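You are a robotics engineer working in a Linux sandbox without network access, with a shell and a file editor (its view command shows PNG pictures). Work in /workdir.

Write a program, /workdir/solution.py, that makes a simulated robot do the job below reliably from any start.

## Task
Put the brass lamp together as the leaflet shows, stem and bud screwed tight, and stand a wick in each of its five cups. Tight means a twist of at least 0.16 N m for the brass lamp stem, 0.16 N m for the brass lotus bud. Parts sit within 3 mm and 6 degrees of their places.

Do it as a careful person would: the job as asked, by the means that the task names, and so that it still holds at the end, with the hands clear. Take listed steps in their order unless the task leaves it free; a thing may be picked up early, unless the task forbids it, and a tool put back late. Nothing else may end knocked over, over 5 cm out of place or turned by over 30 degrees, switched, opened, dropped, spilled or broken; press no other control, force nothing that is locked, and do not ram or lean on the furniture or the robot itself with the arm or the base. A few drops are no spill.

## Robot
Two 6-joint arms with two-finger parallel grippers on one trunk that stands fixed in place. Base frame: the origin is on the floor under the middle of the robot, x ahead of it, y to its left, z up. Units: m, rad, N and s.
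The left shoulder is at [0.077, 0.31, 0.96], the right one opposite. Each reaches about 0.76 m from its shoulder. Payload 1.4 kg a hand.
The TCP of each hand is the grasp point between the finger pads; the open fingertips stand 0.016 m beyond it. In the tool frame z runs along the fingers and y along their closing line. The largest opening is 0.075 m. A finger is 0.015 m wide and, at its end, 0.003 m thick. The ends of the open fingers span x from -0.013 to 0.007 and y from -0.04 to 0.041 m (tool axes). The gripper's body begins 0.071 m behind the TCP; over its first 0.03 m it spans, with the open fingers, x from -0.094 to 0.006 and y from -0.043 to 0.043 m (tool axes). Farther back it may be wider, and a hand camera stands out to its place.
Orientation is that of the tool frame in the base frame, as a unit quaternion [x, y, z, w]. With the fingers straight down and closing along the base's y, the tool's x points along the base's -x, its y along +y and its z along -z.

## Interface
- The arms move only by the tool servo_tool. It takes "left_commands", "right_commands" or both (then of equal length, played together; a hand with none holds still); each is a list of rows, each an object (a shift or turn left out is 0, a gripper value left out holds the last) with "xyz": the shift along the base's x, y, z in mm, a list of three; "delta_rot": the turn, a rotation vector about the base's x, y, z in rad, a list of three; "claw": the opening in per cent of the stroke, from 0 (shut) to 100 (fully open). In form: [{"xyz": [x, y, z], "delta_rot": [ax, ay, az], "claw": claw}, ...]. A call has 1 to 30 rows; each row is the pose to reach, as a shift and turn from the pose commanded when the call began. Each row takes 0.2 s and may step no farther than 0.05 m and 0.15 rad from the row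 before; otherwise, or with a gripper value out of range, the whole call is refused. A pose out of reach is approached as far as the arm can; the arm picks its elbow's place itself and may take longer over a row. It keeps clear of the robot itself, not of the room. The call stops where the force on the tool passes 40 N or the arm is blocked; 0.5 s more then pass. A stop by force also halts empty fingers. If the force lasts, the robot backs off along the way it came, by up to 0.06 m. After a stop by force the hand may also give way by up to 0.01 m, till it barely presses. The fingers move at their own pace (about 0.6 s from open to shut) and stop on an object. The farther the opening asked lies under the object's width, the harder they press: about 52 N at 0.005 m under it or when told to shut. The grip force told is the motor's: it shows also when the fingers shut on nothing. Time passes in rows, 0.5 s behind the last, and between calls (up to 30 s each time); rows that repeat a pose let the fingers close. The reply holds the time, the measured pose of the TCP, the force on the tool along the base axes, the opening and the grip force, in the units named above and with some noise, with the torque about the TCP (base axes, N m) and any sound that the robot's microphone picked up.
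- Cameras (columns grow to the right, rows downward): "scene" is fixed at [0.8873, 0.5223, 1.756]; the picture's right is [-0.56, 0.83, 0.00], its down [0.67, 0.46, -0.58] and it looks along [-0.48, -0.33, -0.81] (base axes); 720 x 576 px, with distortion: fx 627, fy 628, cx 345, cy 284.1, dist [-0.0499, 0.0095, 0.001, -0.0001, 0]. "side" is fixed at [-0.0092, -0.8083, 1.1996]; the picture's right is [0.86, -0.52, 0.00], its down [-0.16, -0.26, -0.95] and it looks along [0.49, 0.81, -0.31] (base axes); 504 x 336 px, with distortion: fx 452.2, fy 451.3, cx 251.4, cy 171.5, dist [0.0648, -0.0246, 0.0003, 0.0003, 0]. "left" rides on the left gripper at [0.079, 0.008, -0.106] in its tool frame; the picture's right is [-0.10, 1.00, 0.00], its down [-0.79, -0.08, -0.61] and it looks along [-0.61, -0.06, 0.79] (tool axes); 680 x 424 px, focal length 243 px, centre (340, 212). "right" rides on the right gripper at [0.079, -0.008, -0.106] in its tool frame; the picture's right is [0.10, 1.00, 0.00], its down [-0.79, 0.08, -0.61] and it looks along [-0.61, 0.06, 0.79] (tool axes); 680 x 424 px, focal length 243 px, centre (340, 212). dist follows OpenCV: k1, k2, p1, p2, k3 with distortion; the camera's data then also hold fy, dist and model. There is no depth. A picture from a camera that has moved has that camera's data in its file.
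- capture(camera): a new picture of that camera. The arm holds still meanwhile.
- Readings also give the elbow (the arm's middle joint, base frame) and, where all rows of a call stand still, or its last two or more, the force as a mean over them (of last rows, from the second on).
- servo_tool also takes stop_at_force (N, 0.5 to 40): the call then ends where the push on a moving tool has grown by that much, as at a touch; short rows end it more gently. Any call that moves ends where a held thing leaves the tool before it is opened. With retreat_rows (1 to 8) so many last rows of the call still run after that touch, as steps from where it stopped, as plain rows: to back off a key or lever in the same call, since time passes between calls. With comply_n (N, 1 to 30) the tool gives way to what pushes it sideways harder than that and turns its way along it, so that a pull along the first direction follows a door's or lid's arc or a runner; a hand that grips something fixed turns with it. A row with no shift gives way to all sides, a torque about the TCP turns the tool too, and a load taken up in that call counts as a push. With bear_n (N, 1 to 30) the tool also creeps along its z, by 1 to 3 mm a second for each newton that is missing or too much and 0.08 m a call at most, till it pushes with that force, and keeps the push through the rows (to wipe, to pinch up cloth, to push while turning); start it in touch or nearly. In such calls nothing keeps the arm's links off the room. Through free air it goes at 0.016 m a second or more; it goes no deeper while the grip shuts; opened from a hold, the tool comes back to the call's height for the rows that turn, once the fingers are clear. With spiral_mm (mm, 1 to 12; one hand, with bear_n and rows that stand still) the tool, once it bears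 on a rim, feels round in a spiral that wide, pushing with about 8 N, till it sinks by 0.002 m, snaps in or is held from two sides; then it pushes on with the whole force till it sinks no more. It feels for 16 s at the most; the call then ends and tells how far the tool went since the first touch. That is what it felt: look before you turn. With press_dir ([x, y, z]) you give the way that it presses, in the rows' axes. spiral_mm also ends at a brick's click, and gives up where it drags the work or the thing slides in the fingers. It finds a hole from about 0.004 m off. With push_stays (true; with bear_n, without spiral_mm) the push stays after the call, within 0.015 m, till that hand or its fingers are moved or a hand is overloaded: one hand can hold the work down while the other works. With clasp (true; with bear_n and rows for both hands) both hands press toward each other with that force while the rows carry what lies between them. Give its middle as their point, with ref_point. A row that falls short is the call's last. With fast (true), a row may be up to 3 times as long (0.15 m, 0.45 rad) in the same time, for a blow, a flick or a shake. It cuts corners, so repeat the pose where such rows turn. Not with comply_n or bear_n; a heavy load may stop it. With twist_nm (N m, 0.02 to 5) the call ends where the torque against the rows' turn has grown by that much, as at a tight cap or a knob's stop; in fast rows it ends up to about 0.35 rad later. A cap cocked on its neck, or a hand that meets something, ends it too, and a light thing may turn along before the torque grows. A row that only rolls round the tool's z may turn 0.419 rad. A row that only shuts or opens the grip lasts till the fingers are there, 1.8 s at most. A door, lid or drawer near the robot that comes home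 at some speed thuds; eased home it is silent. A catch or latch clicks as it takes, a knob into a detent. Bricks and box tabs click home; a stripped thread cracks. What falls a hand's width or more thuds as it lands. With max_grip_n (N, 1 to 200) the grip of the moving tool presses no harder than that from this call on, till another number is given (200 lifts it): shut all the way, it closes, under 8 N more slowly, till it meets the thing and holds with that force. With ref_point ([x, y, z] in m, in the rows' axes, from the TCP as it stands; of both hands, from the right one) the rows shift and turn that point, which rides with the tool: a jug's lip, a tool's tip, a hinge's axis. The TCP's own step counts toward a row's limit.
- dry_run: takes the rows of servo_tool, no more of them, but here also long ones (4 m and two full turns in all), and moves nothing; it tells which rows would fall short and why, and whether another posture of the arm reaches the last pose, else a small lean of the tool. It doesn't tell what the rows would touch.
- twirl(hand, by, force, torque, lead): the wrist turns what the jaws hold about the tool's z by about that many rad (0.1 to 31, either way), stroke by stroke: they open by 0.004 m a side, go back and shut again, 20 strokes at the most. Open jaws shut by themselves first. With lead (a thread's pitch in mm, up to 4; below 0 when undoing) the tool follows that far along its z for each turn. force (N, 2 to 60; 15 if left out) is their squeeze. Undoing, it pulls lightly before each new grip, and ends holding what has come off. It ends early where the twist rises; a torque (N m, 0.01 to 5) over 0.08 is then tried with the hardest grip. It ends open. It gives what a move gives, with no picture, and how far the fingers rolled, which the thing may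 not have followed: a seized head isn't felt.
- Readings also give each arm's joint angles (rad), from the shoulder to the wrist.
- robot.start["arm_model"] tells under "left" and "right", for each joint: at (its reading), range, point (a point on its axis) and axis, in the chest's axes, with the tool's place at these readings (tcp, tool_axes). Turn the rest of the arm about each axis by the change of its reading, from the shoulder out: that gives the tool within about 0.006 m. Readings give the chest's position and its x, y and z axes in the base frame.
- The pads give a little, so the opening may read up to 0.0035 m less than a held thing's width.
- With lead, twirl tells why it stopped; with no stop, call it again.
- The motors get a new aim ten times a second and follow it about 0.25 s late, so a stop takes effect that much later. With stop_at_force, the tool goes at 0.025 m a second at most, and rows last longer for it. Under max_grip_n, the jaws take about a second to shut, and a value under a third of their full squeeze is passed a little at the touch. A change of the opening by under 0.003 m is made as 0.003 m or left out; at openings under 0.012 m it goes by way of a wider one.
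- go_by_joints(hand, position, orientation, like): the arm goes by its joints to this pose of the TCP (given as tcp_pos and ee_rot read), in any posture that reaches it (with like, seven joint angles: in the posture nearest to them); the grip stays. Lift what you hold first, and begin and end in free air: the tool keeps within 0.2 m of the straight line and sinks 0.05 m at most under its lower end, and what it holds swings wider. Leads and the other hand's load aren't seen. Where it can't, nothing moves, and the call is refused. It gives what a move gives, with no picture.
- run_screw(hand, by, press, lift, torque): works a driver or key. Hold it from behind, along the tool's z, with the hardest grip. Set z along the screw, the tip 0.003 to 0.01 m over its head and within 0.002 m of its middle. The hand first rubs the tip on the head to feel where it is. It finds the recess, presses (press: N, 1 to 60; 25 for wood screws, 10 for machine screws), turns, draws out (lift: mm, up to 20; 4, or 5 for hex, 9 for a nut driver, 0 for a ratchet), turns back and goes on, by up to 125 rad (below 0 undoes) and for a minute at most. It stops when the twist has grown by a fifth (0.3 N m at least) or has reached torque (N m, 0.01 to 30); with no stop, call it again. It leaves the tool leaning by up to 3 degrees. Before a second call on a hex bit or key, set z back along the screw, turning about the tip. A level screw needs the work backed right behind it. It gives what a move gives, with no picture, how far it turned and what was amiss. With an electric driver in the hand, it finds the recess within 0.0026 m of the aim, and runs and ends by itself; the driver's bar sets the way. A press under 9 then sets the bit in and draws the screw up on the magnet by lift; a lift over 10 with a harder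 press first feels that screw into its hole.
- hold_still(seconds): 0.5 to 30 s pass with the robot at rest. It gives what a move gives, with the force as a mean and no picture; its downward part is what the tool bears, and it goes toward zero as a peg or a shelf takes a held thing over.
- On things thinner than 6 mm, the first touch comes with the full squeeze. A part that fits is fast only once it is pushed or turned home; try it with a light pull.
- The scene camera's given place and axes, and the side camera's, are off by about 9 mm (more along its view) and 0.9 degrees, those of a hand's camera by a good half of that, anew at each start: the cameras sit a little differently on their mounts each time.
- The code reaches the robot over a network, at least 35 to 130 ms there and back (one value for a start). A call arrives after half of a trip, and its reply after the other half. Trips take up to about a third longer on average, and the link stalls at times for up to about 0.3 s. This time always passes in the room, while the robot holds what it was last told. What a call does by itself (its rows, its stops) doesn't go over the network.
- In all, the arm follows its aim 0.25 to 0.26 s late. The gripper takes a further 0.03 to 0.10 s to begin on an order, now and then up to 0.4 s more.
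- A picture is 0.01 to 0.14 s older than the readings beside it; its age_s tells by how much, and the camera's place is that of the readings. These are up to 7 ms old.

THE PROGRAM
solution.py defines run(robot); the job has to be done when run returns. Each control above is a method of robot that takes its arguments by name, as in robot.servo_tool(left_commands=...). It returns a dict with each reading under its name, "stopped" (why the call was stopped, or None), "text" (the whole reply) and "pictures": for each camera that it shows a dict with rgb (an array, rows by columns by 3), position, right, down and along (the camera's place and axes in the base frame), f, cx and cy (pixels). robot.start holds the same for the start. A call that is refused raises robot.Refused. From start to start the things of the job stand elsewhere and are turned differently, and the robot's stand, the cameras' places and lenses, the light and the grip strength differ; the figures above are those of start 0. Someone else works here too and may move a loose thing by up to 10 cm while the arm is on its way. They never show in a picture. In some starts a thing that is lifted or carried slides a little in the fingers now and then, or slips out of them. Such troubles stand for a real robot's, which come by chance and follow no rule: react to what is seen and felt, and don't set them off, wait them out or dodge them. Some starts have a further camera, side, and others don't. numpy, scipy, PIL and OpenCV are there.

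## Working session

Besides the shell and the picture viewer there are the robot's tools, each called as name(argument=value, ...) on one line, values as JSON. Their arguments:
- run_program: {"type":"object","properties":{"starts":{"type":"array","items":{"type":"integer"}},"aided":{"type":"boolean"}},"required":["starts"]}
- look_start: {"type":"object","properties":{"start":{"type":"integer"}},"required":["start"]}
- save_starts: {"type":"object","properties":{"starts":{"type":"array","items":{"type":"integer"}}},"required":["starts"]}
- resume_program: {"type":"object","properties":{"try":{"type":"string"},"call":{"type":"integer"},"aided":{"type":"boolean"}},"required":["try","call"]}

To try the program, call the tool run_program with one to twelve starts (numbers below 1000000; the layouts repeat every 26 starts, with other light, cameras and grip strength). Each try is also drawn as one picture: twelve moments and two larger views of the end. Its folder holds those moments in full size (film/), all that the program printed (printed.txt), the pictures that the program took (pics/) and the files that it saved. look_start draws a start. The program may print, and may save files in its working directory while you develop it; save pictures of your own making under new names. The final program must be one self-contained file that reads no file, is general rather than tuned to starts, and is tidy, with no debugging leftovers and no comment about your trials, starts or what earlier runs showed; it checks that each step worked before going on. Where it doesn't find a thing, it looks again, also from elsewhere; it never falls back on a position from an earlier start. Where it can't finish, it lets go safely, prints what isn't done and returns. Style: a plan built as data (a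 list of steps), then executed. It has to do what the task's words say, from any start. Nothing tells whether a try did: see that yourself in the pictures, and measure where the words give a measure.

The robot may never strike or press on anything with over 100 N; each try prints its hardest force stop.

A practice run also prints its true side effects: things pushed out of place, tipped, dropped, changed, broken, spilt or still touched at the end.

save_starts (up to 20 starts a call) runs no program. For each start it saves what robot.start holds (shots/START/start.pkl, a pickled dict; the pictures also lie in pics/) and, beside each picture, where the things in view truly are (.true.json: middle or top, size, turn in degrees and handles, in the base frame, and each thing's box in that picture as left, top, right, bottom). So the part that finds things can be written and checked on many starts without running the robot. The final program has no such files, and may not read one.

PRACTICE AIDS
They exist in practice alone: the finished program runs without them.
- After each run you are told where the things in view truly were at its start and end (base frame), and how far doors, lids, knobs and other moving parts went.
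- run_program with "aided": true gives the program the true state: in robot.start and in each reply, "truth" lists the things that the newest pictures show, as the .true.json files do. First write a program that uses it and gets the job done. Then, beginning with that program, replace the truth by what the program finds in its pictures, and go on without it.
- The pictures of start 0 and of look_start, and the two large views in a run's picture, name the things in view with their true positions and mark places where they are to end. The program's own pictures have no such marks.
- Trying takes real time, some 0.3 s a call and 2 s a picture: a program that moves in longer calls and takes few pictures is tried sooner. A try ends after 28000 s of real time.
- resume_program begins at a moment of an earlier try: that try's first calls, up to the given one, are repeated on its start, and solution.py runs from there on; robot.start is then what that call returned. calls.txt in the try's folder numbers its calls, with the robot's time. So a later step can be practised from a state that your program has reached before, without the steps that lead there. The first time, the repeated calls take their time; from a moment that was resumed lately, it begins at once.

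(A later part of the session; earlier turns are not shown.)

```bash
cd /workdir/dev; cat src/60_planning.py src/65_paths.py
```

```text
# ---------------------------------------------------------------- planning

def filled(corners, spacing):
    """Evenly spaced points in the hull of the corners, beginning with those."""
    kept = np.array(corners, float)
    for ends in combinations(corners, 2):
        for point in np.linspace(*ends, 40):
            if norm(kept - point).min() > spacing:
                kept = np.r_[kept, [point]]
    return kept


HAND_SPHERES = np.array(  # centre and radius in mm, and the finger that each rides on
    [(x, finger * y, z, radius, finger) for finger in (1, -1)
     for body, spacing, radius in ((FINGER_TIP, 4.5, 0), (FINGER_ROOT, 12, 2)) for x, y, z in filled(body, spacing)]
    + [(*point, 7, 0) for point in filled(HOUSING, 27)] + [(20, 0, -115, 27, 0), (50, 0, -115, 27, 0)])
EYE = np.array([79, 0, -106]) * MM  # about where a hand's camera sits
LEANS, BEARINGS = np.arange(-135, 136, 15) * DEG, np.arange(0, 360, 10) * DEG
FINGER_ROOM = 10 * MM  # the jaws open by this much more than a part is wide
RUN_UP, LIFT = 50 * MM, 40 * MM  # the straight stretches of the empty and of the loaded hand
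RELAY_COST = 4.0
SPOKE_WIDTH, TIPPING_ROOM = 6.6 * MM, 38 * MM  # opened this far, the jaws let a cup fall through between them


def arm_spheres(arm, joints, opening, load=np.zeros((0, 3))):
    """Centres and radii of spheres that cover the hand, its camera, its load (tool-frame points) and the forearm."""
    frames = arm.frames(joints)
    camera = transform(arm.mount, grid((-10, -10, -10), (10, 10, -10), 20).reshape(-1, 3) * MM)
    tool, (elbow, wrist, hand) = frames[-1], (frames[k][..., None, :3, 3] for k in (2, 3, 4))
    spread = HAND_SPHERES[:, 4:] * (tool[..., :3, 1] * np.reshape(opening, (-1, 1)) / 2)[..., None, :]
    centres = [transform(tool, HAND_SPHERES[:, :3] * MM) + spread, transform(tool, camera), transform(tool, load),
               hand, wrist + (elbow - wrist) * np.linspace(0, 1, 6)[:, None]]
    return np.concatenate(centres, -2), MM * np.r_[HAND_SPHERES[:, 3], [16] * 4, [0] * len(load), [45] * 7]


def palm_gap(poses, points):
    """How far the gripper's body keeps from the points at these tool poses."""
    return box_distance(transform(inverse(poses), points), *np.array([(-94, -43, -135), (7, 43, -62)]) * MM).min(-1)


def shortage(value, enough):
    return np.maximum(1 - value / enough, 0) ** 2


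def grip_table(*rows):
    """Ways to hold a part: the tool's pose in the part's frame, how far the jaws open round it, and how poor the grip is."""
    return np.rec.array(list(rows), dtype=[("pose", float, (4, 4)), ("opening", float), ("cost", float)])


def grips_on(shape):
    rows = []
    for aside in (-4 * MM, 0, 4 * MM):
        pads = lambda beyond: FINGERS_DOWN @ shift(aside, 0, beyond - 16 * MM)
        for height, beyond, opening in shape.holds:
            cost = (2.7 * MM / beyond) ** 2 + ((height - shape.holds[0, 0]) / shape.height) ** 2 + 100 * abs(aside)
            for lean in LEANS:
                pose = shift(z=height) @ turn("y", -lean) @ pads(beyond)
                facing = unit(transform(pose, EYE) - shape.middle)[2]  # seen along its axis or from below, it is hard to make out
                unseen = 3 * max(facing, 0) ** 16 * (shape in (BUD, WICK)) + 8 * max(-facing - 0.5, 0)
                rows.append((pose, opening, cost + unseen + 0.5 * (lean - 0.2) ** 2))
        if shape is BUD:  # end to end, where its sides can't be reached
            rows += [(shift(*shape.middle) @ turn("x", way * 90 * DEG) @ pads(4 * MM), shape.height + FINGER_ROOM, 3 + 300 * abs(aside))
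                     for way in (1, -1)]
    return grip_table(*(row for row in rows if palm_gap(row[0], shape.skin) > 5 * MM))


def pose_costs(arm, scene, part, poses, openings, others, lift, beds=(), squeeze=0.0):
    """How poor these tool poses at the part are (infinite where they won't do).

    A fingertip may brush the ground and the beds, and the hand may pass the others closer than is safe by squeeze.
    """
    path = [poses] + [pose for share in (1, 0.4) for pose in (poses @ shift(z=-share * RUN_UP), shift(z=share * lift) @ poses)]
    joints, slack = arm.backward(np.array(path))
    slack = slack.min(0)
    able = (slack > 0.04) & (transform(poses, np.r_[[EYE], np.array(HOUSING) * MM])[..., 2].min(-1) > TABLE)
    wicks, rooms = [other for other in others if other.shape is WICK], np.ones((3, *able.shape))
    for stage in joints:
        centres, radii = arm_spheres(arm, stage[able], openings[able.nonzero()[0]])
        shut = arm_spheres(arm, stage[able], 0)[0]
        gaps = [scene.distance(centres + 2.5 * MM * UP, [part, *beds]) - MM,
                parts_distance(centres, others), np.minimum(parts_distance(centres, wicks), parts_distance(shut, wicks))]
        rooms[:, able] = np.minimum(rooms[:, able], (gaps - radii).min(-1))
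        able &= (rooms[0] > -2 * MM - squeeze / 2) & (rooms[1:] > -squeeze).all(0)
    costs = (6 * shortage(rooms[0], 4.2 * MM) + 8 * (rooms[0] < 0) + 2 * shortage(rooms[1], 12 * MM) + 12 * shortage(rooms[2], 9 * MM)
             + 1.5 * shortage(slack, 0.4) + 4 * shortage(slack, 0.15) + 0.15 * (joints[0, ..., 4:] ** 2).sum(-1))
    for pose in part.shunned:
        costs += 8 * np.exp(-2 * ((poses - pose) ** 2).sum((-2, -1)))
    return np.where(able, costs, np.inf)


def stances(arm, scene, part, grips, others, lift=LIFT):
    """Tool poses round the part, for each grip and bearing, and their costs."""
    poses = part.pose @ turn("z", BEARINGS) @ grips.pose[:, None]
    return poses, pose_costs(arm, scene, part, poses, grips.opening, others, lift, squeeze=2 * MM * max(part.tries - 2, 0))


def best_stances(arm, scene, part, grips, others):
    batches = [stances(arm, scene, part, grips[k:k + 20], others) for k in range(0, len(grips), 20)]
    poses, costs = map(np.concatenate, zip(*batches))
    return poses[np.arange(len(grips)), costs.argmin(1)], costs.min(1)


@dataclass
class Route:
    """One carry: which arm takes the part at which tool pose, and where it puts it."""
    cost: float
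    arm: Arm = None
    opening: float = 0.0
    take: np.ndarray = None
    goal: np.ndarray = None
    give: np.ndarray = None


class Options:
    """The grips with which the arms can hold a part where it is, and the best tool pose for each."""

    def __init__(self, arms, scene, part, others):
        self.scene, self.shape, self.others, self.grips = scene, part.shape, others, grips_on(part.shape)
        reaches = self.grips.pose[:, 2, 3] + 12 * MM * self.grips.pose[:, 2, 2] - part.shape.core
        self.grips.cost += (part.shape.weight * reaches * np.sin(part.tilt) / 0.05) ** 2  # a heavy lying part would swing in the fingers
        self.choices = {arm: best_stances(arm, scene, part, self.grips, others) for arm in arms}

    def to(self, goal):
        best = Route(np.inf)
        for arm, (takes, costs) in self.choices.items():
            costs = costs + self.grips.cost
            for batch in np.array_split(np.argsort(costs), len(costs) // 20 + 1):
                if costs[batch[0]] < best.cost - 0.2:
                    gives, more = best_stances(arm, self.scene, Part(self.shape, goal), self.grips[batch], self.others)
                    k = (costs[batch] + more).argmin()
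                    route = Route(costs[batch[k]] + more[k], arm, self.grips.opening[batch[k]], takes[batch[k]], goal, gives[k])
                    best = min(best, route, key=lambda route: route.cost)
        return best


def resting_places(scene, part, others):
    """Poses in which the part could be put down for a while, on the board and clear of everything."""
    may_lie = part.shape in (BUD, WICK) or part.shape is STEM and part.tilt > 45 * DEG
    radius = max(part.shape.radius, min(part.reach, 0.035) * may_lie)
    inset = BOARD_SIZE / 2 - min(radius, 0.03) - 10 * MM
    spots = transform(scene.board.pose, grid((*-inset, 0), (*inset, 0), 10 * MM).reshape(-1, 3))
    room_at = lambda points: np.minimum(parts_distance(points, others), norm((points - transform(scene.board.pose, PEG))[:, :2]) - 4 * MM)
    room = np.minimum(scene.distance(spots + 0.06 * UP, []) + 0.05, room_at(spots + 8 * MM * UP)) - radius
    worth, poses = np.where(room > 6 * MM, 3 * np.minimum(room, 0.05) - norm(spots - (0.3, 0, BOARD)), -np.inf), []
    while np.isfinite(worth.max()) and len(poses) < 3:
        poses.append(shift(*spots[worth.argmax()]))
        worth[norm(spots - poses[-1][:3, 3]) < 0.07] = -np.inf
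    if may_lie and poses:
        lying = shift(z=part.shape.radius) @ turn("z", np.arange(8) * 45 * DEG) @ turn("y", 90 * DEG) @ shift(z=-part.shape.core)
        poses += [pose for pose in poses[0] @ lying if room_at(transform(pose, part.shape.skin)).min() > 5 * MM]
    return poses


def as_it_hangs(arm, spot):
    """The held part's pose where it touches this spot, with the fingers pointing down."""
    away = spot - arm.base
    tool = tool_pose(*spot, np.arctan2(away[1], away[0]), 0.3)
    return shift(z=spot[2] - transform(tool, arm.held.skin)[:, 2].min()) @ tool @ arm.held.pose


def plan_route(arms, scene, part, goals):
    """The carry to one of the goals, or to a resting place from which another grip or the other arm does better."""
    others = scene.without(part)
    start = Options(arms, scene, part, others)
    routes = [start.to(goal) for goal in goals]
    if min(route.cost for route in routes) > RELAY_COST + 3:
        ends = [Options(arms, scene, Part(part.shape, goal), others) for goal in sorted(goals, key=lambda goal: goal[0, 3])[:2]]
        for pose in resting_places(scene, part, others):
            routes.append(start.to(pose))
            if np.isfinite(routes[-1].cost):
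                routes[-1].cost += min(end.to(pose).cost for end in ends) + RELAY_COST
    return min(routes, key=lambda route: route.cost)


def plan_rescue(arms, scene, part):
    """Any pinch that gets a bud or a wick out of a tight spot, however it then sits between the pads; the route has no goal."""
    shape = part.shape
    core = max(transform(part.pose, np.outer((shape.core, shape.core + 5 * MM), UP)), key=lambda point: point[2])
    yaws, pitches, rolls = np.meshgrid(np.arange(-150, 151, 10), np.r_[0:48:12, 48:76:3], np.arange(-120, 121, 10))
    poses = tool_pose(*core, yaws * DEG, pitches * DEG, rolls * DEG)
    poses = poses[abs(poses[..., 2, 1]) < 0.6]
    across = (part.skin - core) @ poses[:, :3, 1].T
    openings = np.minimum(np.ptp(across, axis=0) + FINGER_ROOM, MAX_OPENING)
    poses = poses @ shift(0, (across.max(0) + across.min(0)) / 2, 0.7 * shape.core_radius - 16 * MM)
    tips = np.concatenate([on_finger(FINGER_TIP, finger, shape.width) for finger in (1, -1)])
    poses = shift(z=np.maximum(part.skin[:, 2].min() + MM - transform(poses, tips)[..., 2].min(1), 0)) @ poses
    x, _, z = transform(inverse(poses), core[None])[:, 0].T
    depth = np.min([16 * MM - z, 7 * MM - x, (23 * MM + x - z) * 0.7], 0)  # of the core on the pads
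    own = (3.5 * MM / np.maximum(depth, 1e-4)) ** 2 + 12 * (poses[:, :3, 1] @ part.pose[:3, 2]) ** 4
    beds = [other for other in scene.parts if other.shape is DISH]
    others, best = scene.without(part, *beds), Route(np.inf)
    overhang = np.concatenate([part.skin] + [other.skin for other in others if other.shape is RING])
    for arm in arms:
        able = np.flatnonzero((depth > MM) & (arm.backward(poses)[1] > 0.04))
        for batch in np.array_split(able[np.argsort(own[able])], len(able) // 500 + 1):
            if len(batch) and own[batch[0]] < best.cost:
                costs = own[batch] + pose_costs(arm, scene, part, poses[batch], openings[batch], others, 8 * MM, beds, 5 * MM)
                gaps = palm_gap(poses[batch], overhang)
                costs += np.where(gaps > -2 * MM, 10 * shortage(gaps, 9 * MM), np.inf)
                k = batch[costs.argmin()]
                best = min(best, Route(costs.min(), arm, openings[k], poses[k]), key=lambda route: route.cost)
    return best


def plan_spoke_pinch(arms, scene, ring):
    """A pinch on a spoke of the ring, as flat as can be if it lies upside down; the route has no goal."""
    cups, radii, leans, flips, depths = (values.ravel() for values in np.meshgrid(
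        range(len(CUPS)), np.arange(17, 27, 3) * MM, np.arange(0, 181, 5) * DEG, (0, np.pi), np.array([1, 3]) * MM))
    poses = ring.pose @ CUPS[cups] @ shift(radii - 46 * MM, 0, 1.9 * MM) @ turn("y", -leans) @ turn("z", flips) @ shift(z=depths - 16 * MM)
    openings, best = np.full(len(poses), SPOKE_WIDTH + FINGER_ROOM), Route(np.inf)
    own = 60 * np.maximum(np.cos(leans) - 0.45, 0) ** 2 + 3 * MM / depths
    for arm in arms:
        costs = own + pose_costs(arm, scene, ring, poses, openings, scene.without(ring), LIFT)
        best = min(best, Route(costs.min(), arm, openings[0], poses[costs.argmin()]), key=lambda route: route.cost)
    return best


def plan_tipping(arm, scene, places):
    """A tool pose that stands the ring on its edge at one of the places, leaning so that it tips the right way up."""
    yaws, pitches, rolls = np.meshgrid(np.arange(-180, 180, 15), np.arange(20, 85, 4), (0, 180))
    tools = tool_pose(0, 0, 0, yaws * DEG, pitches * DEG, rolls * DEG).reshape(-1, 4, 4)
    tools = tools[np.argsort(-(tools @ arm.held.pose)[:, 2, 2])]
    tools = tools[(tools @ arm.held.pose)[:, 2, 2] > np.cos(76 * DEG)]
    landings = transform(tools, arm.held.middle[None])[:, 0] - 0.03 * unit((tools @ arm.held.pose)[:, :3, 2] * (1, 1, 0))
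    landings[:, 2] = transform(tools, arm.held.skin)[..., 2].min(1)
    for place in places:
        poses = shift(*(place[:3, 3] - landings).T) @ tools
        joints, slack = arm.backward(np.array([shift(z=10 * MM) @ poses, shift(z=LIFT) @ poses, poses @ shift(z=-RUN_UP)]))
        for k in np.flatnonzero(slack.min(0) > 0.08):
            if clearances(arm, scene, joints[:2, k], TIPPING_ROOM)[1].min() > 8 * MM:
                return poses[k]
    raise Trouble("there is no way to tip the ring over")


def plan_strokes(arms, scene, part):
    """The arm, the tool's first pose and the angle of a long clockwise stroke about the part's axis."""
    grips = grips_on(part.shape)
    grips = grips[grips.pose[:, 2, 2] < -0.7]  # a leaning hand drags the lamp about
    others, best = scene.without(part), (np.inf,)
    for arm in arms:
        poses, costs = stances(arm, scene, part, grips, others, lift=0.0)
        for length in range(4, 19):
            runs = (np.arange(len(BEARINGS))[:, None] - np.arange(length + 1)) % len(BEARINGS)
            totals = costs[:, runs].max(2) + (2 * grips.cost + 12 * grips.pose[:, 2, 2])[:, None] + 40 / length
            grip, first = np.unravel_index(totals.argmin(), totals.shape)
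            if totals[grip, first] < best[0]:
                best = totals[grip, first], arm, poses[grip, first], length * BEARINGS[1]
    if len(best) == 1:
        raise Trouble(f"there is no way to turn the {part.shape.name}")
    return best[1:]


def plan_giving(arm, scene, goals, drop=4 * MM):
    """The best of the goals for the part as it sits in the hand: its number, the tool's pose there, and how much higher that holds it."""
    grips, best = grip_table((inverse(arm.held.pose), arm.width + FINGER_ROOM, 0.0)), (np.inf,)
    for k, goal in enumerate(goals):
        for rise in np.arange(0, drop + 1e-6, MM):  # the fingers may need it let go a little higher
            poses, costs = best_stances(arm, scene, Part(arm.held.shape, shift(z=rise) @ goal), grips, scene.parts)
            if costs[0] + rise / (1.5 * MM) < best[0]:
                best = costs[0] + rise / (1.5 * MM), k, poses[0], rise
    if len(best) == 1:
        raise Trouble(f"the {arm.held.shape.name} can't be put down in this grip")
    return best[1:]


# ---------------------------------------------------------------- paths and viewpoints

MARGIN = 12 * MM


def clearances(arm, scene, joints, opening):
    """The spheres of the arm and its load in these postures, and how far each keeps from everything."""
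    centres, radii = arm_spheres(arm, joints, opening, arm.held.skin[::3] if arm.held else np.zeros((0, 3)))
    gaps = scene.distance(centres, scene.parts) - radii
    if arm.held:  # should it slip out, it is to fall on the counter
        gaps[:, 0] = np.minimum(gaps[:, 0], scene.over_counter(centres[:, 0]))
    return centres, gaps


def plan_path(arm, scene, goal, opening, chance):
    """Postures from the present one to the goal, with free straight moves between them."""
    ends = np.array([arm.joints, goal])
    end_centres, end_gaps = clearances(arm, scene, ends, opening)

    def free(joints):
        centres, gaps = clearances(arm, scene, joints, opening)
        allowed = (end_gaps - MM + 0.2 * norm(centres[:, None] - end_centres)).min(1)
        return (gaps > np.minimum(allowed, MARGIN)).all(1)

    @cache
    def passable(i, j):
        steps = np.linspace(nodes[i], nodes[j], int(5 * lengths[i, j]))
        return free(steps[3::6]).all() and free(steps).all()

    nodes = ends
    shares, rises, backs = np.reshape(np.meshgrid([0, 0.5, 1], [0.02, 0.05, 0.1, 0.16, 0.22], [0, 0.04, 0.1]), (3, -1))
    for spread in (0, 0.15, 0.3, 0.5):
        blends = ends[0] + shares[:, None] * (ends[1] - ends[0]) + chance.normal(0, spread, (len(shares), 6))
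        joints, slack = arm.backward(shift(z=rises) @ arm.forward(blends) @ shift(z=-backs))
        nodes = np.r_[nodes, joints[(slack > 0.05) & free(joints)]]
        tips = arm.forward(nodes)[:, :3, 3]
        lengths = norm(tips[:, None] - tips) / 0.04 + norm(nodes[:, None] - nodes) / 0.3 + 3
        links = lengths.copy()
        while (before := shortest_path(links, indices=0, return_predecessors=True)[1])[1] >= 0:
            chain = [1]
            while chain[0]:
                chain.insert(0, before[chain[0]])
            blocked = next((pair for pair in zip(chain, chain[1:]) if not passable(*sorted(pair))), None)
            if blocked is None:
                return nodes[chain]
            links[blocked] = links[blocked[::-1]] = np.inf
    raise Trouble("there is no free path")


def eased(arm, postures):
    """Joint angles, one for each servo row, that begin and end each stretch gently."""
    path = []
    for start, end in zip(postures, postures[1:]):
        way = twist_between(arm.forward(start), arm.forward(end))
        rows = int(1.5 * max(norm(way[:3]) / 0.04, norm(way[3:]) / 0.13, abs(end - start).max() / 0.13)) + 2
        path += [start + (end - start) * (1 - np.cos(np.pi * row / rows)) / 2 for row in range(1, rows + 1)]
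    return path


def plan_vantage(arm, scene, part, near, eyes, chance, lowest=0.0):
    """A tool pose round the one given that shows the part well, and from another side than these eyes."""
    pivot, view, screens = shift(*part.middle), View(arm, arm.picture), scene.screens(part)
    window = view.clear * (1 - view.silhouette(arm.held.skin)) if arm.held else view.clear
    marks = part.skin[::len(part.skin) // 40 + 1]
    for spread, back in ((1, 0), (1.6, 0), (2.5, 0), (1.6, 0.06), (2.5, 0.12)):
        swings, nudges = spread * chance.normal(size=(2, 1500, 6)) * [[(0, 0, 0, 0.3, 0.3, 0.5)], [(0.025,) * 3 + (0.2,) * 3]]
        poses = nudged(pivot, swings) @ inverse(pivot) @ nudged(shift(z=back / 2) @ near @ shift(z=-back), nudges)
        joints, slack = arm.backward(poses)
        shown = sample(window, np.round(view.project(transform(view.tool @ inverse(poses), marks)))).mean(1)
        sights = (poses @ arm.mount)[:, :3, 3] - part.middle
        apart = norm(unit(sights)[:, None] - unit(np.reshape(eyes, (-1, 3)) - part.middle)).min(1, initial=0.6)
        worth = (0.2 + apart) * np.minimum(max(0.15, 2 * part.reach) / norm(sights), 1) / (1 + 0.1 * norm(joints - arm.joints))
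        best = np.argsort(-worth * shown * (slack > 0.1) * (poses[:, 2, 3] > lowest))[:250]
        best = best[(slack[best] > 0.1) & (poses[best, 2, 3] > lowest)]
        best = best[clearances(arm, scene, joints[best], arm.width)[1].min(1, initial=1) > MARGIN + 8 * MM][:24]
        shares = np.array([visible_outline(part, view.as_from(joints[k]), screens)[4] for k in best])
        if len(best) > 3 and shares.max() > 0.1:
            return poses[best[(worth[best] * shares).argmax()]]
    raise Trouble(f"there is no view of the {part.shape.name}")
```

```bash
cd /workdir/dev; sed -n 1,330p src/70_job.py
```

```text
# ---------------------------------------------------------------- the job

SURVEY = {  # tool poses for the first pictures: x, y, z, heading, lean, roll
    "left": [(0.27, 0.28, 1.06, -0.1, 0.6, 0.0), (0.42, 0.2, 1.06, -0.2, 0.5, 0.0), (0.30, 0.10, 0.96, -0.2, 0.1, 0.0),
             (0.38, 0.06, 0.96, -0.6, 0.15, 1.1), (0.46, 0.05, 0.96, -0.1, 0.3, 0.0), (0.38, -0.03, 0.98, -1.2, 0.4, 0.0),
             (0.33, -0.04, 0.95, -0.8, 0.15, -0.9)],
    "right": [(0.33, -0.47, 0.97, -0.3, 0.3, 0.0), (0.37, -0.45, 0.88, 0.2, 0.25, 0.0), (0.28, -0.30, 1.04, 0.0, 0.6, 0.0),
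              (0.40, -0.30, 0.96, 0.0, 0.1, 1.2), (0.52, -0.27, 0.95, 0.0, 0.25, 0.0), (0.43, -0.17, 0.98, 1.0, 0.35, 0.0),
              (0.27, -0.17, 0.95, 0.1, 0.05, 0.0), (0.38, -0.08, 0.96, 0.6, 0.15, -1.1), (0.47, -0.08, 0.955, 0.1, 0.3, 0.0),
              (0.35, 0.06, 0.97, 0.8, 0.3, 0.0)]}
SEATS = {FOOT: 0.0, DISH: 42 * MM, STEM: 56 * MM, RING: 155 * MM, BUD: 171 * MM}  # heights in the finished lamp
STUDS = {DISH: FOOT, STEM: FOOT, RING: STEM, BUD: STEM}  # on whose stud each part goes
THREADS, LEAD = {STEM: 6 * np.pi, BUD: 12 * np.pi}, 0.2 * MM  # about how far they turn till tight, and sink for each rad
TIGHT = 0.22  # N m; the task asks for 0.16
HOVER = 22 * MM  # over a stud, for the last look
SWEEPS = [(0, 0), (0, 0), (0, 2), (0, -2), (-3, 0), (0, 4), (0, -4), (3, 0)]  # mm ahead of and beside where a stud is seen
CUP_FLOORS = CUPS @ shift(z=2.5 * MM)
SEATED = np.r_[2 * MM, 2 * MM, 2 * MM, 0.01, 0.01, 0.2]  # doubts about a part on the lamp,
GRIPPED = np.r_[[1.2 * MM] * 3, [0.03] * 3]  # about one in the hand,
SLID = np.r_[3 * MM, 0.5 * MM, 3 * MM, 0.03, 0.1, 0.03]  # about one that has slid there, in the tool's axes,
ASKEW = np.r_[[5 * MM] * 3, [0.2] * 3]  # and about one that may sit wrongly
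FAR_REACHES = (16, 12, 9, 7, 5, 4, 3, 2, 2)  # pixels, to find the edges of the lamp from afar


class Job:
    """What is known of the counter and the lamp, and the steps that work on them."""

    def __init__(self, robot):
        self.arms = [Arm(robot, name) for name in SURVEY]
        self.chance = np.random.default_rng(0)
        self.scene = None
        self.lamp, self.cups = {}, {}  # the parts put together, by shape, and the wicks, by cup
        self.turned = {}  # how far the stem and the bud have been screwed on
        self.lost = []  # parts that went missing, where they were last seen

    def loose(self, shape):
        return [part for part in self.scene.without(*self.lamp.values(), *self.cups.values()) if part.shape is shape]

    # moving

    def move(self, arm, pose, opening=None):
        goal, slack = arm.backward(pose)
        if slack < 0:
            raise Trouble("a pose is out of reach")
        postures = plan_path(arm, self.scene, goal, max(arm.width, opening or 0), self.chance)
        note("move", arm.name, pose[:3, 3], len(postures))
        arm.run(eased(arm, postures), opening)
        arm.trim(postures[-1] - postures[-2])

    def park(self, arm):
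        pose = tool_pose(0.15, 0.56 * arm.side, 1.07, 1.25 * arm.side, 0.5)
        if norm(arm.pose[:3, 3] - pose[:3, 3]) > 0.05:
            self.move(arm, pose)

    def travel(self, arm, pose, opening=None):
        """Bring one hand to the pose, with the other out of its way."""
        self.park(self.arms[arm is self.arms[0]])
        self.move(arm, pose, opening)

    def back_off(self, arm):
        arm.withdraw(arm.pose @ shift(z=-RUN_UP))

    def under_ring(self, point):
        return RING in self.lamp and (box_distance(point - self.lamp[DISH].middle, (-0.06, -0.06, -0.01), (0.06, 0.06, 0.06)) < 0)

    def lift(self, arm):
        """Raise the hand; from under the ring it has to draw back instead."""
        if self.under_ring(arm.pose[:3, 3]):
            arm.withdraw(shift(z=8 * MM) @ arm.pose @ shift(z=-RUN_UP))
        else:
            arm.withdraw(shift(z=LIFT) @ arm.pose)

    # looking

    def views_of(self, arm, part, near, eyes=(), count=2, lowest=0.0):
        """Pictures of the part from round the pose near, from sides unlike each other and the given eyes."""
        views = []
        for _ in range(count):
            self.travel(arm, plan_vantage(arm, self.scene, part, near, [*eyes, *(view.eye for view in views)], self.chance, lowest))
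            views.append(arm.look())
        return views

    def standpoint(self, part, lowest=0.0):
        """An arm, and a tool pose over the part, to look at it from."""
        x, y, z = part.middle
        arm = min(self.arms, key=lambda arm: abs(y - 0.8 * arm.base[1] - 0.2 * arm.pose[1, 3]))
        away = part.middle - arm.base
        near = tool_pose(x, y, z, np.arctan2(away[1], away[0]), np.clip(3.5 * (norm(away[:2]) - 0.38), 0, 0.9))
        return arm, shift(z=max(0.05, lowest - z - 0.02)) @ near @ shift(z=-0.05)

    def views_from_above(self, part, lowest=0.0):
        arm, near = self.standpoint(part, lowest)
        return self.views_of(arm, part, near, lowest=lowest)

    def survey(self):
        """Calibrate both hands and find the board, the mat and the parts."""
        aside = lambda arm: arm.follow(straight(arm.pose, tool_pose(0.22, 0.36 * arm.side, 1.0, 0, 0.1), 0.04, 0.13))
        views = []
        for arm, other in (self.arms, self.arms[::-1]):
            aside(other)
            for place in SURVEY[arm.name]:
                arm.follow(straight(arm.pose, tool_pose(*place), 0.04, 0.12))
                views.append(arm.look())
        calibrate(self.arms, views)
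        board = find_board(views)
        self.scene = scene = Scene(board, find_mat(views, board))
        for shape in (FOOT, DISH, RING, STEM, BUD, WICK):
            centre, reach = (transform(board, PEG), 0.05) if shape is STEM else (board[:3, 3] + (0, 0.04, 0), np.array([0.18, 0.36]))
            scene.parts += search(shape, views, scene.places_for(shape, centre, reach), scene, shape.count)
        note("survey", board[:3, 3], self.scene.mat[:3, 3], *[f"\n   {p.shape.name} {p.middle} {p.tilt / DEG:.0f} {p.match:.2f}" for p in scene.parts])

    def seek(self, shape):
        """The loose parts of this shape.  A missing one is looked for where it got lost, and all over if no other is known."""
        scene, views, known = self.scene, [], len(self.loose(shape))
        on_ground = lambda spot: Part(PATCH, shift(*spot[:2], scene.ground(spot)))
        likely = [part.middle for part in self.lost[::-1] if part.shape is shape] or [transform(scene.board.pose, PEG + (0.04, 0, 0))]
        marks = [on_ground(spot) for spot in transform(scene.board.pose, grid((-0.13, -0.27, 0), (0.13, 0.39, 0), 0.13).reshape(-1, 3))]
        marks += [on_ground(spot) for spot in likely] + [self.lamp[tray] for tray in (DISH, RING) if tray in self.lamp]
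        marks.sort(key=lambda mark: min(norm((mark.middle - spot) * (1, 1, 0.3)) + 0.02 * age for age, spot in enumerate(likely)))
        for mark in marks[:3 if known else None]:
            if len(self.loose(shape)) > known or sum(part.shape is shape for part in scene.parts) >= shape.count:
                break
            with suppress(Trouble):
                views = views[-6:] + self.views_from_above(mark, lowest=0.87 if STEM in self.lamp else 0.93)
                scene.parts += search(shape, views, scene.places_for(shape, mark.middle, 0.1), scene, 1)
            note("seek", shape.name, mark.middle, [(p.middle, round(p.match, 2)) for p in self.loose(shape)])
        if not self.loose(shape):
            raise Missing(f"the {shape.name} wasn't found")
        return self.loose(shape)

    def forget(self, part):
        self.scene.parts.remove(part)
        self.lost.append(part)

    def fitted(self, part, views):
        """A loose part as the views show it near its known place; its match is 0 if its colour is wrong."""
        trials, screens = [(Part(part.shape, part.pose), ANYHOW)], self.scene.screens(part)
        if part.tilt < 12 * DEG:
            yaw = np.arctan2(part.pose[1, 0], part.pose[0, 0])
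            trials.insert(0, (Part(part.shape, shift(*part.pose[:3, 3]) @ turn("z", yaw)), STANDING))
        found = right_way_round(best_fit(trials, views, screens), views, screens)
        note("refind", part.shape.name, (twist_between(part.pose, found.pose) * 1e3).round(1), "tilt %.0f match %.2f colour %.2f" % (found.tilt / DEG, found.match, colour_share(found, views, screens)), [v.id for v in views])
        found.match *= has_its_colour(found, views, screens)
        return found

    def refind(self, part, found, views):
        """Take over where a loose part was found, or search round it; if it has gone far, the step has to begin again."""
        scene, shape, before = self.scene, part.shape, part.middle
        self.forget(part)
        if found.match < 0.8:
            near = search(shape, views, scene.places_for(shape, before, 0.12), scene, 1)
            if near and (near[0].match > found.match + 0.1 or found.match < 0.5):
                found = near[0]
        if found.match < 0.5:
            raise Trouble(f"the {shape.name} is no longer there")
        part.pose, part.match = found.pose, found.match
        scene.parts.append(self.lost.pop())
        if norm(part.middle - before) > 15 * MM:
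            raise Trouble(f"the {shape.name} has been moved")

    def sight(self, arm, part, near):
        """Look at a loose part from two sides round the pose near, and from two more if it isn't plain; gives the views."""
        views = []
        for _ in range(2):
            views += self.views_of(arm, part, near, [(near @ arm.mount)[:3, 3], *(view.eye for view in views)])
            found = self.fitted(part, views)
            if found.match > 0.75:
                break
        self.refind(part, found, views)
        part.pose = self.scene.settled(part)
        return views

    def height_of(self, shape):
        """How high a part sits on the lamp just now."""
        return SEATS[shape] + (LEAD * max(THREADS[shape] - self.turned[shape], 0) if shape in THREADS else 0)

    def column(self, count=None):
        """The lamp's round parts, or so many of the lowest, as one part."""
        bodies = [(shape.bodies[0][0], shift(z=self.height_of(shape))) for shape in list(self.lamp)[:count] if shape is not RING]
        return Part(Shape("lamp", bodies, core=(0, 0)), shift(*self.lamp[FOOT].pose[:2, 3], TABLE))

    def refind_lamp(self, views):
        """Bring the lamp in line with fresh views and tell whether they show it; if it has gone far, the step has to begin again."""
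        column, before = self.column(), self.lamp[FOOT].middle
        screens = self.scene.screens(*(part for part in self.lamp.values() if part.shape is not RING))
        found = best_fit([(self.column(), STANDING)], views, screens, FAR_REACHES)
        if found.match < 0.55:  # its top part may have come off, or it may stand elsewhere
            trials = [found, self.column(max(len(self.lamp) - 1, 1))]
            trials += [Part(column.shape, pose) for pose in brassy_places(column.shape, column.pose, views)]
            screens = self.scene.screens(*self.lamp.values(), *self.cups.values())
            found = best_fit([(trial, STANDING) for trial in trials], views, screens)
        note("lamp", (twist_between(self.lamp[FOOT].pose, found.pose) * 1e3).round(1), "match %.2f" % found.match, [v.id for v in views])
        if found.match < 0.5:
            return False
        for shape, part in self.lamp.items():
            yaw = np.arctan2(part.pose[1, 0], part.pose[0, 0]) if shape is RING else 0.0
            part.pose = shift(*transform(found.pose, self.height_of(shape) * UP)) @ turn("z", yaw)
        if RING in self.lamp:
            ring = self.lamp[RING]
            trials = [(Part(RING, ring.pose @ turn("z", yaw * DEG)), SEATED) for yaw in (0, 12, -12, 24, -24, 36)]
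            found = best_fit(trials[:1], views, self.scene.screens(ring), FAR_REACHES)
            if found.match < 0.8:
                found = best_fit(trials, views, self.scene.screens(ring), FAR_REACHES)
            note("ring", (twist_between(ring.pose, found.pose) * 1e3).round(1), "match %.2f" % found.match)
            ring.pose, ring.match = found.pose, found.match
            for cup, wick in self.cups.items():
                wick.pose = ring.pose @ CUP_FLOORS[cup]
        for view, slip in zip(views, found.slips):
            view.align(slip, views[-1])
        if norm(self.lamp[FOOT].middle - before) > 15 * MM:
            raise Trouble("the lamp has been moved")
        return True

    def sight_lamp(self, arm, part, near, views=()):
        """Look at a part of the lamp from two sides round the pose near, and from more till the lamp is made out."""
        views = list(views)
        for count in range(2, 6):
            views += self.views_of(arm, part, near, [view.eye for view in views], count - len(views))
            if self.refind_lamp(views):
                return views
            part = self.lamp[FOOT]
        raise Trouble("the lamp can't be made out")

    def refind_held(self, arm, view):
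        """See how the part sits in the hand; it may have swung or slid between the pads."""
        tool, screens = view.tool, self.scene.screens()
        found = best_fit([(arm.held.moved(tool), GRIPPED)], [view], screens, (6, 4, 3, 2))
        if found.match < 0.8:
            doubt = SLID[:, None] * np.kron(np.eye(2), tool[:3, :3].T)
            slid = best_fit([(arm.held.moved(tool @ turn("y", swing * DEG)), doubt) for swing in (0, 7, -7, 14, -14, 22, -22, 32, -32)],
                            [view], screens)
            found = slid if slid.match > max(0.75, found.match + 0.15) else found
        note("held", found.shape.name, (twist_between(tool @ arm.held.pose @ shift(*found.shape.middle), found.pose @ shift(*found.shape.middle)) * 1e3).round(1), "match %.2f" % found.match, "w %.1f" % (arm.width * 1e3), [view.id])
        if found.match > 0.5:
            arm.held = found.moved(inverse(tool))

    # taking and giving

    def route_for(self, part, goals):
        awkward = self.under_ring(part.middle) or part.shape is RING and part.tilt > 90 * DEG
        route = Route(np.inf) if awkward else plan_route(self.arms, self.scene, part, goals)
        last_resort = {BUD: plan_rescue, WICK: plan_rescue, RING: plan_spoke_pinch}.get(part.shape)
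        return last_resort(self.arms, self.scene, part) if last_resort and not route.arm else route

    def take(self, part, goals):
        """Pick the part up in a grip that suits one of the goals or a resting place; gives the route."""
        shape = part.shape
        route = self.route_for(part, goals)
        arm, near = (route.arm, route.take @ shift(z=-RUN_UP)) if route.arm else self.standpoint(part)
        views = self.sight(arm, part, near)
        if self.under_ring(part.middle):
            self.refind_lamp(views)
        route = self.route_for(part, goals)
        if not route.arm:
            raise Trouble(f"the {shape.name} is out of reach")
        arm, planned, screens = route.arm, part.pose, self.scene.screens(part)
        part.shunned += (route.take,)
        note("route", shape.name, arm.name, "%.1f" % route.cost, (inverse(part.pose) @ route.take)[:3, 2:].T.ravel().round(3), "%.0f" % (route.opening * 1e3), "rescue" if route.goal is None else "relay" * all(route.goal is not goal for goal in goals))
        self.travel(arm, route.take @ shift(z=-RUN_UP), route.opening)
        views.append(arm.look())
        if visible_outline(part, views[-1], screens)[4] > 0.3 and best_fit([(Part(shape, planned), SEATED)], views[-1:], screens).match < 0.4:
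            views = views[-1:]  # it may just have been moved
        self.refind(part, self.fitted(part, views), views)
        if route.goal is None:  # there is no room to turn the hand
            take = shift(*transform(part.pose - planned, shape.core * UP)) @ route.take
        else:
            take = swung(planned, part.pose) @ inverse(planned) @ route.take
        if norm(twist_between(route.take, take)[3:]) > 20 * DEG:
            raise Trouble(f"the {shape.name} lies otherwise than it seemed")
        arm.approach(take, -RUN_UP * take[:3, 2])
        arm.grip(0, 5 if shape is WICK else 8 if route.opening > 0.05 else 200)
        note("gripped", shape.name, "%.1f" % (arm.width * 1e3), (twist_between(take, arm.pose) * 1e3).round(1))
        arm.grasp = min(shape.width, route.opening - FINGER_ROOM)
        if not 0.4 * arm.grasp < arm.width < route.opening - 2 * MM:
            raise Trouble(f"the {shape.name} isn't between the fingers")
        self.scene.parts.remove(part)
        arm.held = part.moved(inverse(arm.pose))
        pads = transform(inverse(take), part.middle)[1] - arm.held.middle[1]
        arm.held = arm.held.moved(shift(y=pads))  # the jaws centre it
        arm.burden_point = arm.held.middle
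        arm.bear(shape.weight)
        self.lift(arm)
        self.check_hold(arm)
        return route

    def check_hold(self, arm):
        if not arm.keeps_hold:
            raise Trouble(f"the {arm.held.shape.name} has slipped out")

    def let_go(self, arm):
        """Open the hand and draw it back; gives the part as it was left."""
        part, arm.held = arm.held.moved(arm.pose), None
        self.scene.parts.append(part)
        arm.bear(0, arm.width + FINGER_ROOM)
        self.back_off(arm)
        return part

    def set_down(self, arm, goals, drop, views=()):
        """Put the held part at one of the goals (a function that lists them); gives that goal's number and the part.

        Views are given where the goals lie on the lamp.
        """
        k, pose, rise = plan_giving(arm, self.scene, goals(), drop)
        self.travel(arm, shift(z=LIFT) @ pose)
        view = arm.look()
        if views:
            self.refind_lamp([*views, view])
        self.refind_held(arm, view)
        pose = arm.placing(shift(z=rise) @ goals()[k])
        above = shift(z=8 * MM) @ pose
        asked = arm.approach(above, (LIFT - 8 * MM) * UP)
        arm.follow(straight(above, shift(z=-2 * MM) @ pose, 3.5 * MM) + (asked - above))
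        note("down", (twist_between(pose, arm.pose) * 1e3).round(1), "rise %.1f" % (1e3 * rise))
        self.check_hold(arm)
        if views and arm.pose[2, 3] > pose[2, 3] + 4 * MM:
            raise Trouble(f"the {arm.held.shape.name} doesn't go down")
        return k, self.let_go(arm)

    def tip_over(self, arm, pose):
        """Stand the ring, which is held from its underside, on its edge and let it tip over; gives it as it then lies."""
        self.travel(arm, shift(z=LIFT) @ pose)
        arm.follow(straight(arm.pose, pose, 4 * MM))
        self.lost.append(arm.held.moved(arm.pose))
        arm.held = None
        arm.bear(0, TIPPING_ROOM)
        self.back_off(arm)
        return self.seek(RING)[0]
```

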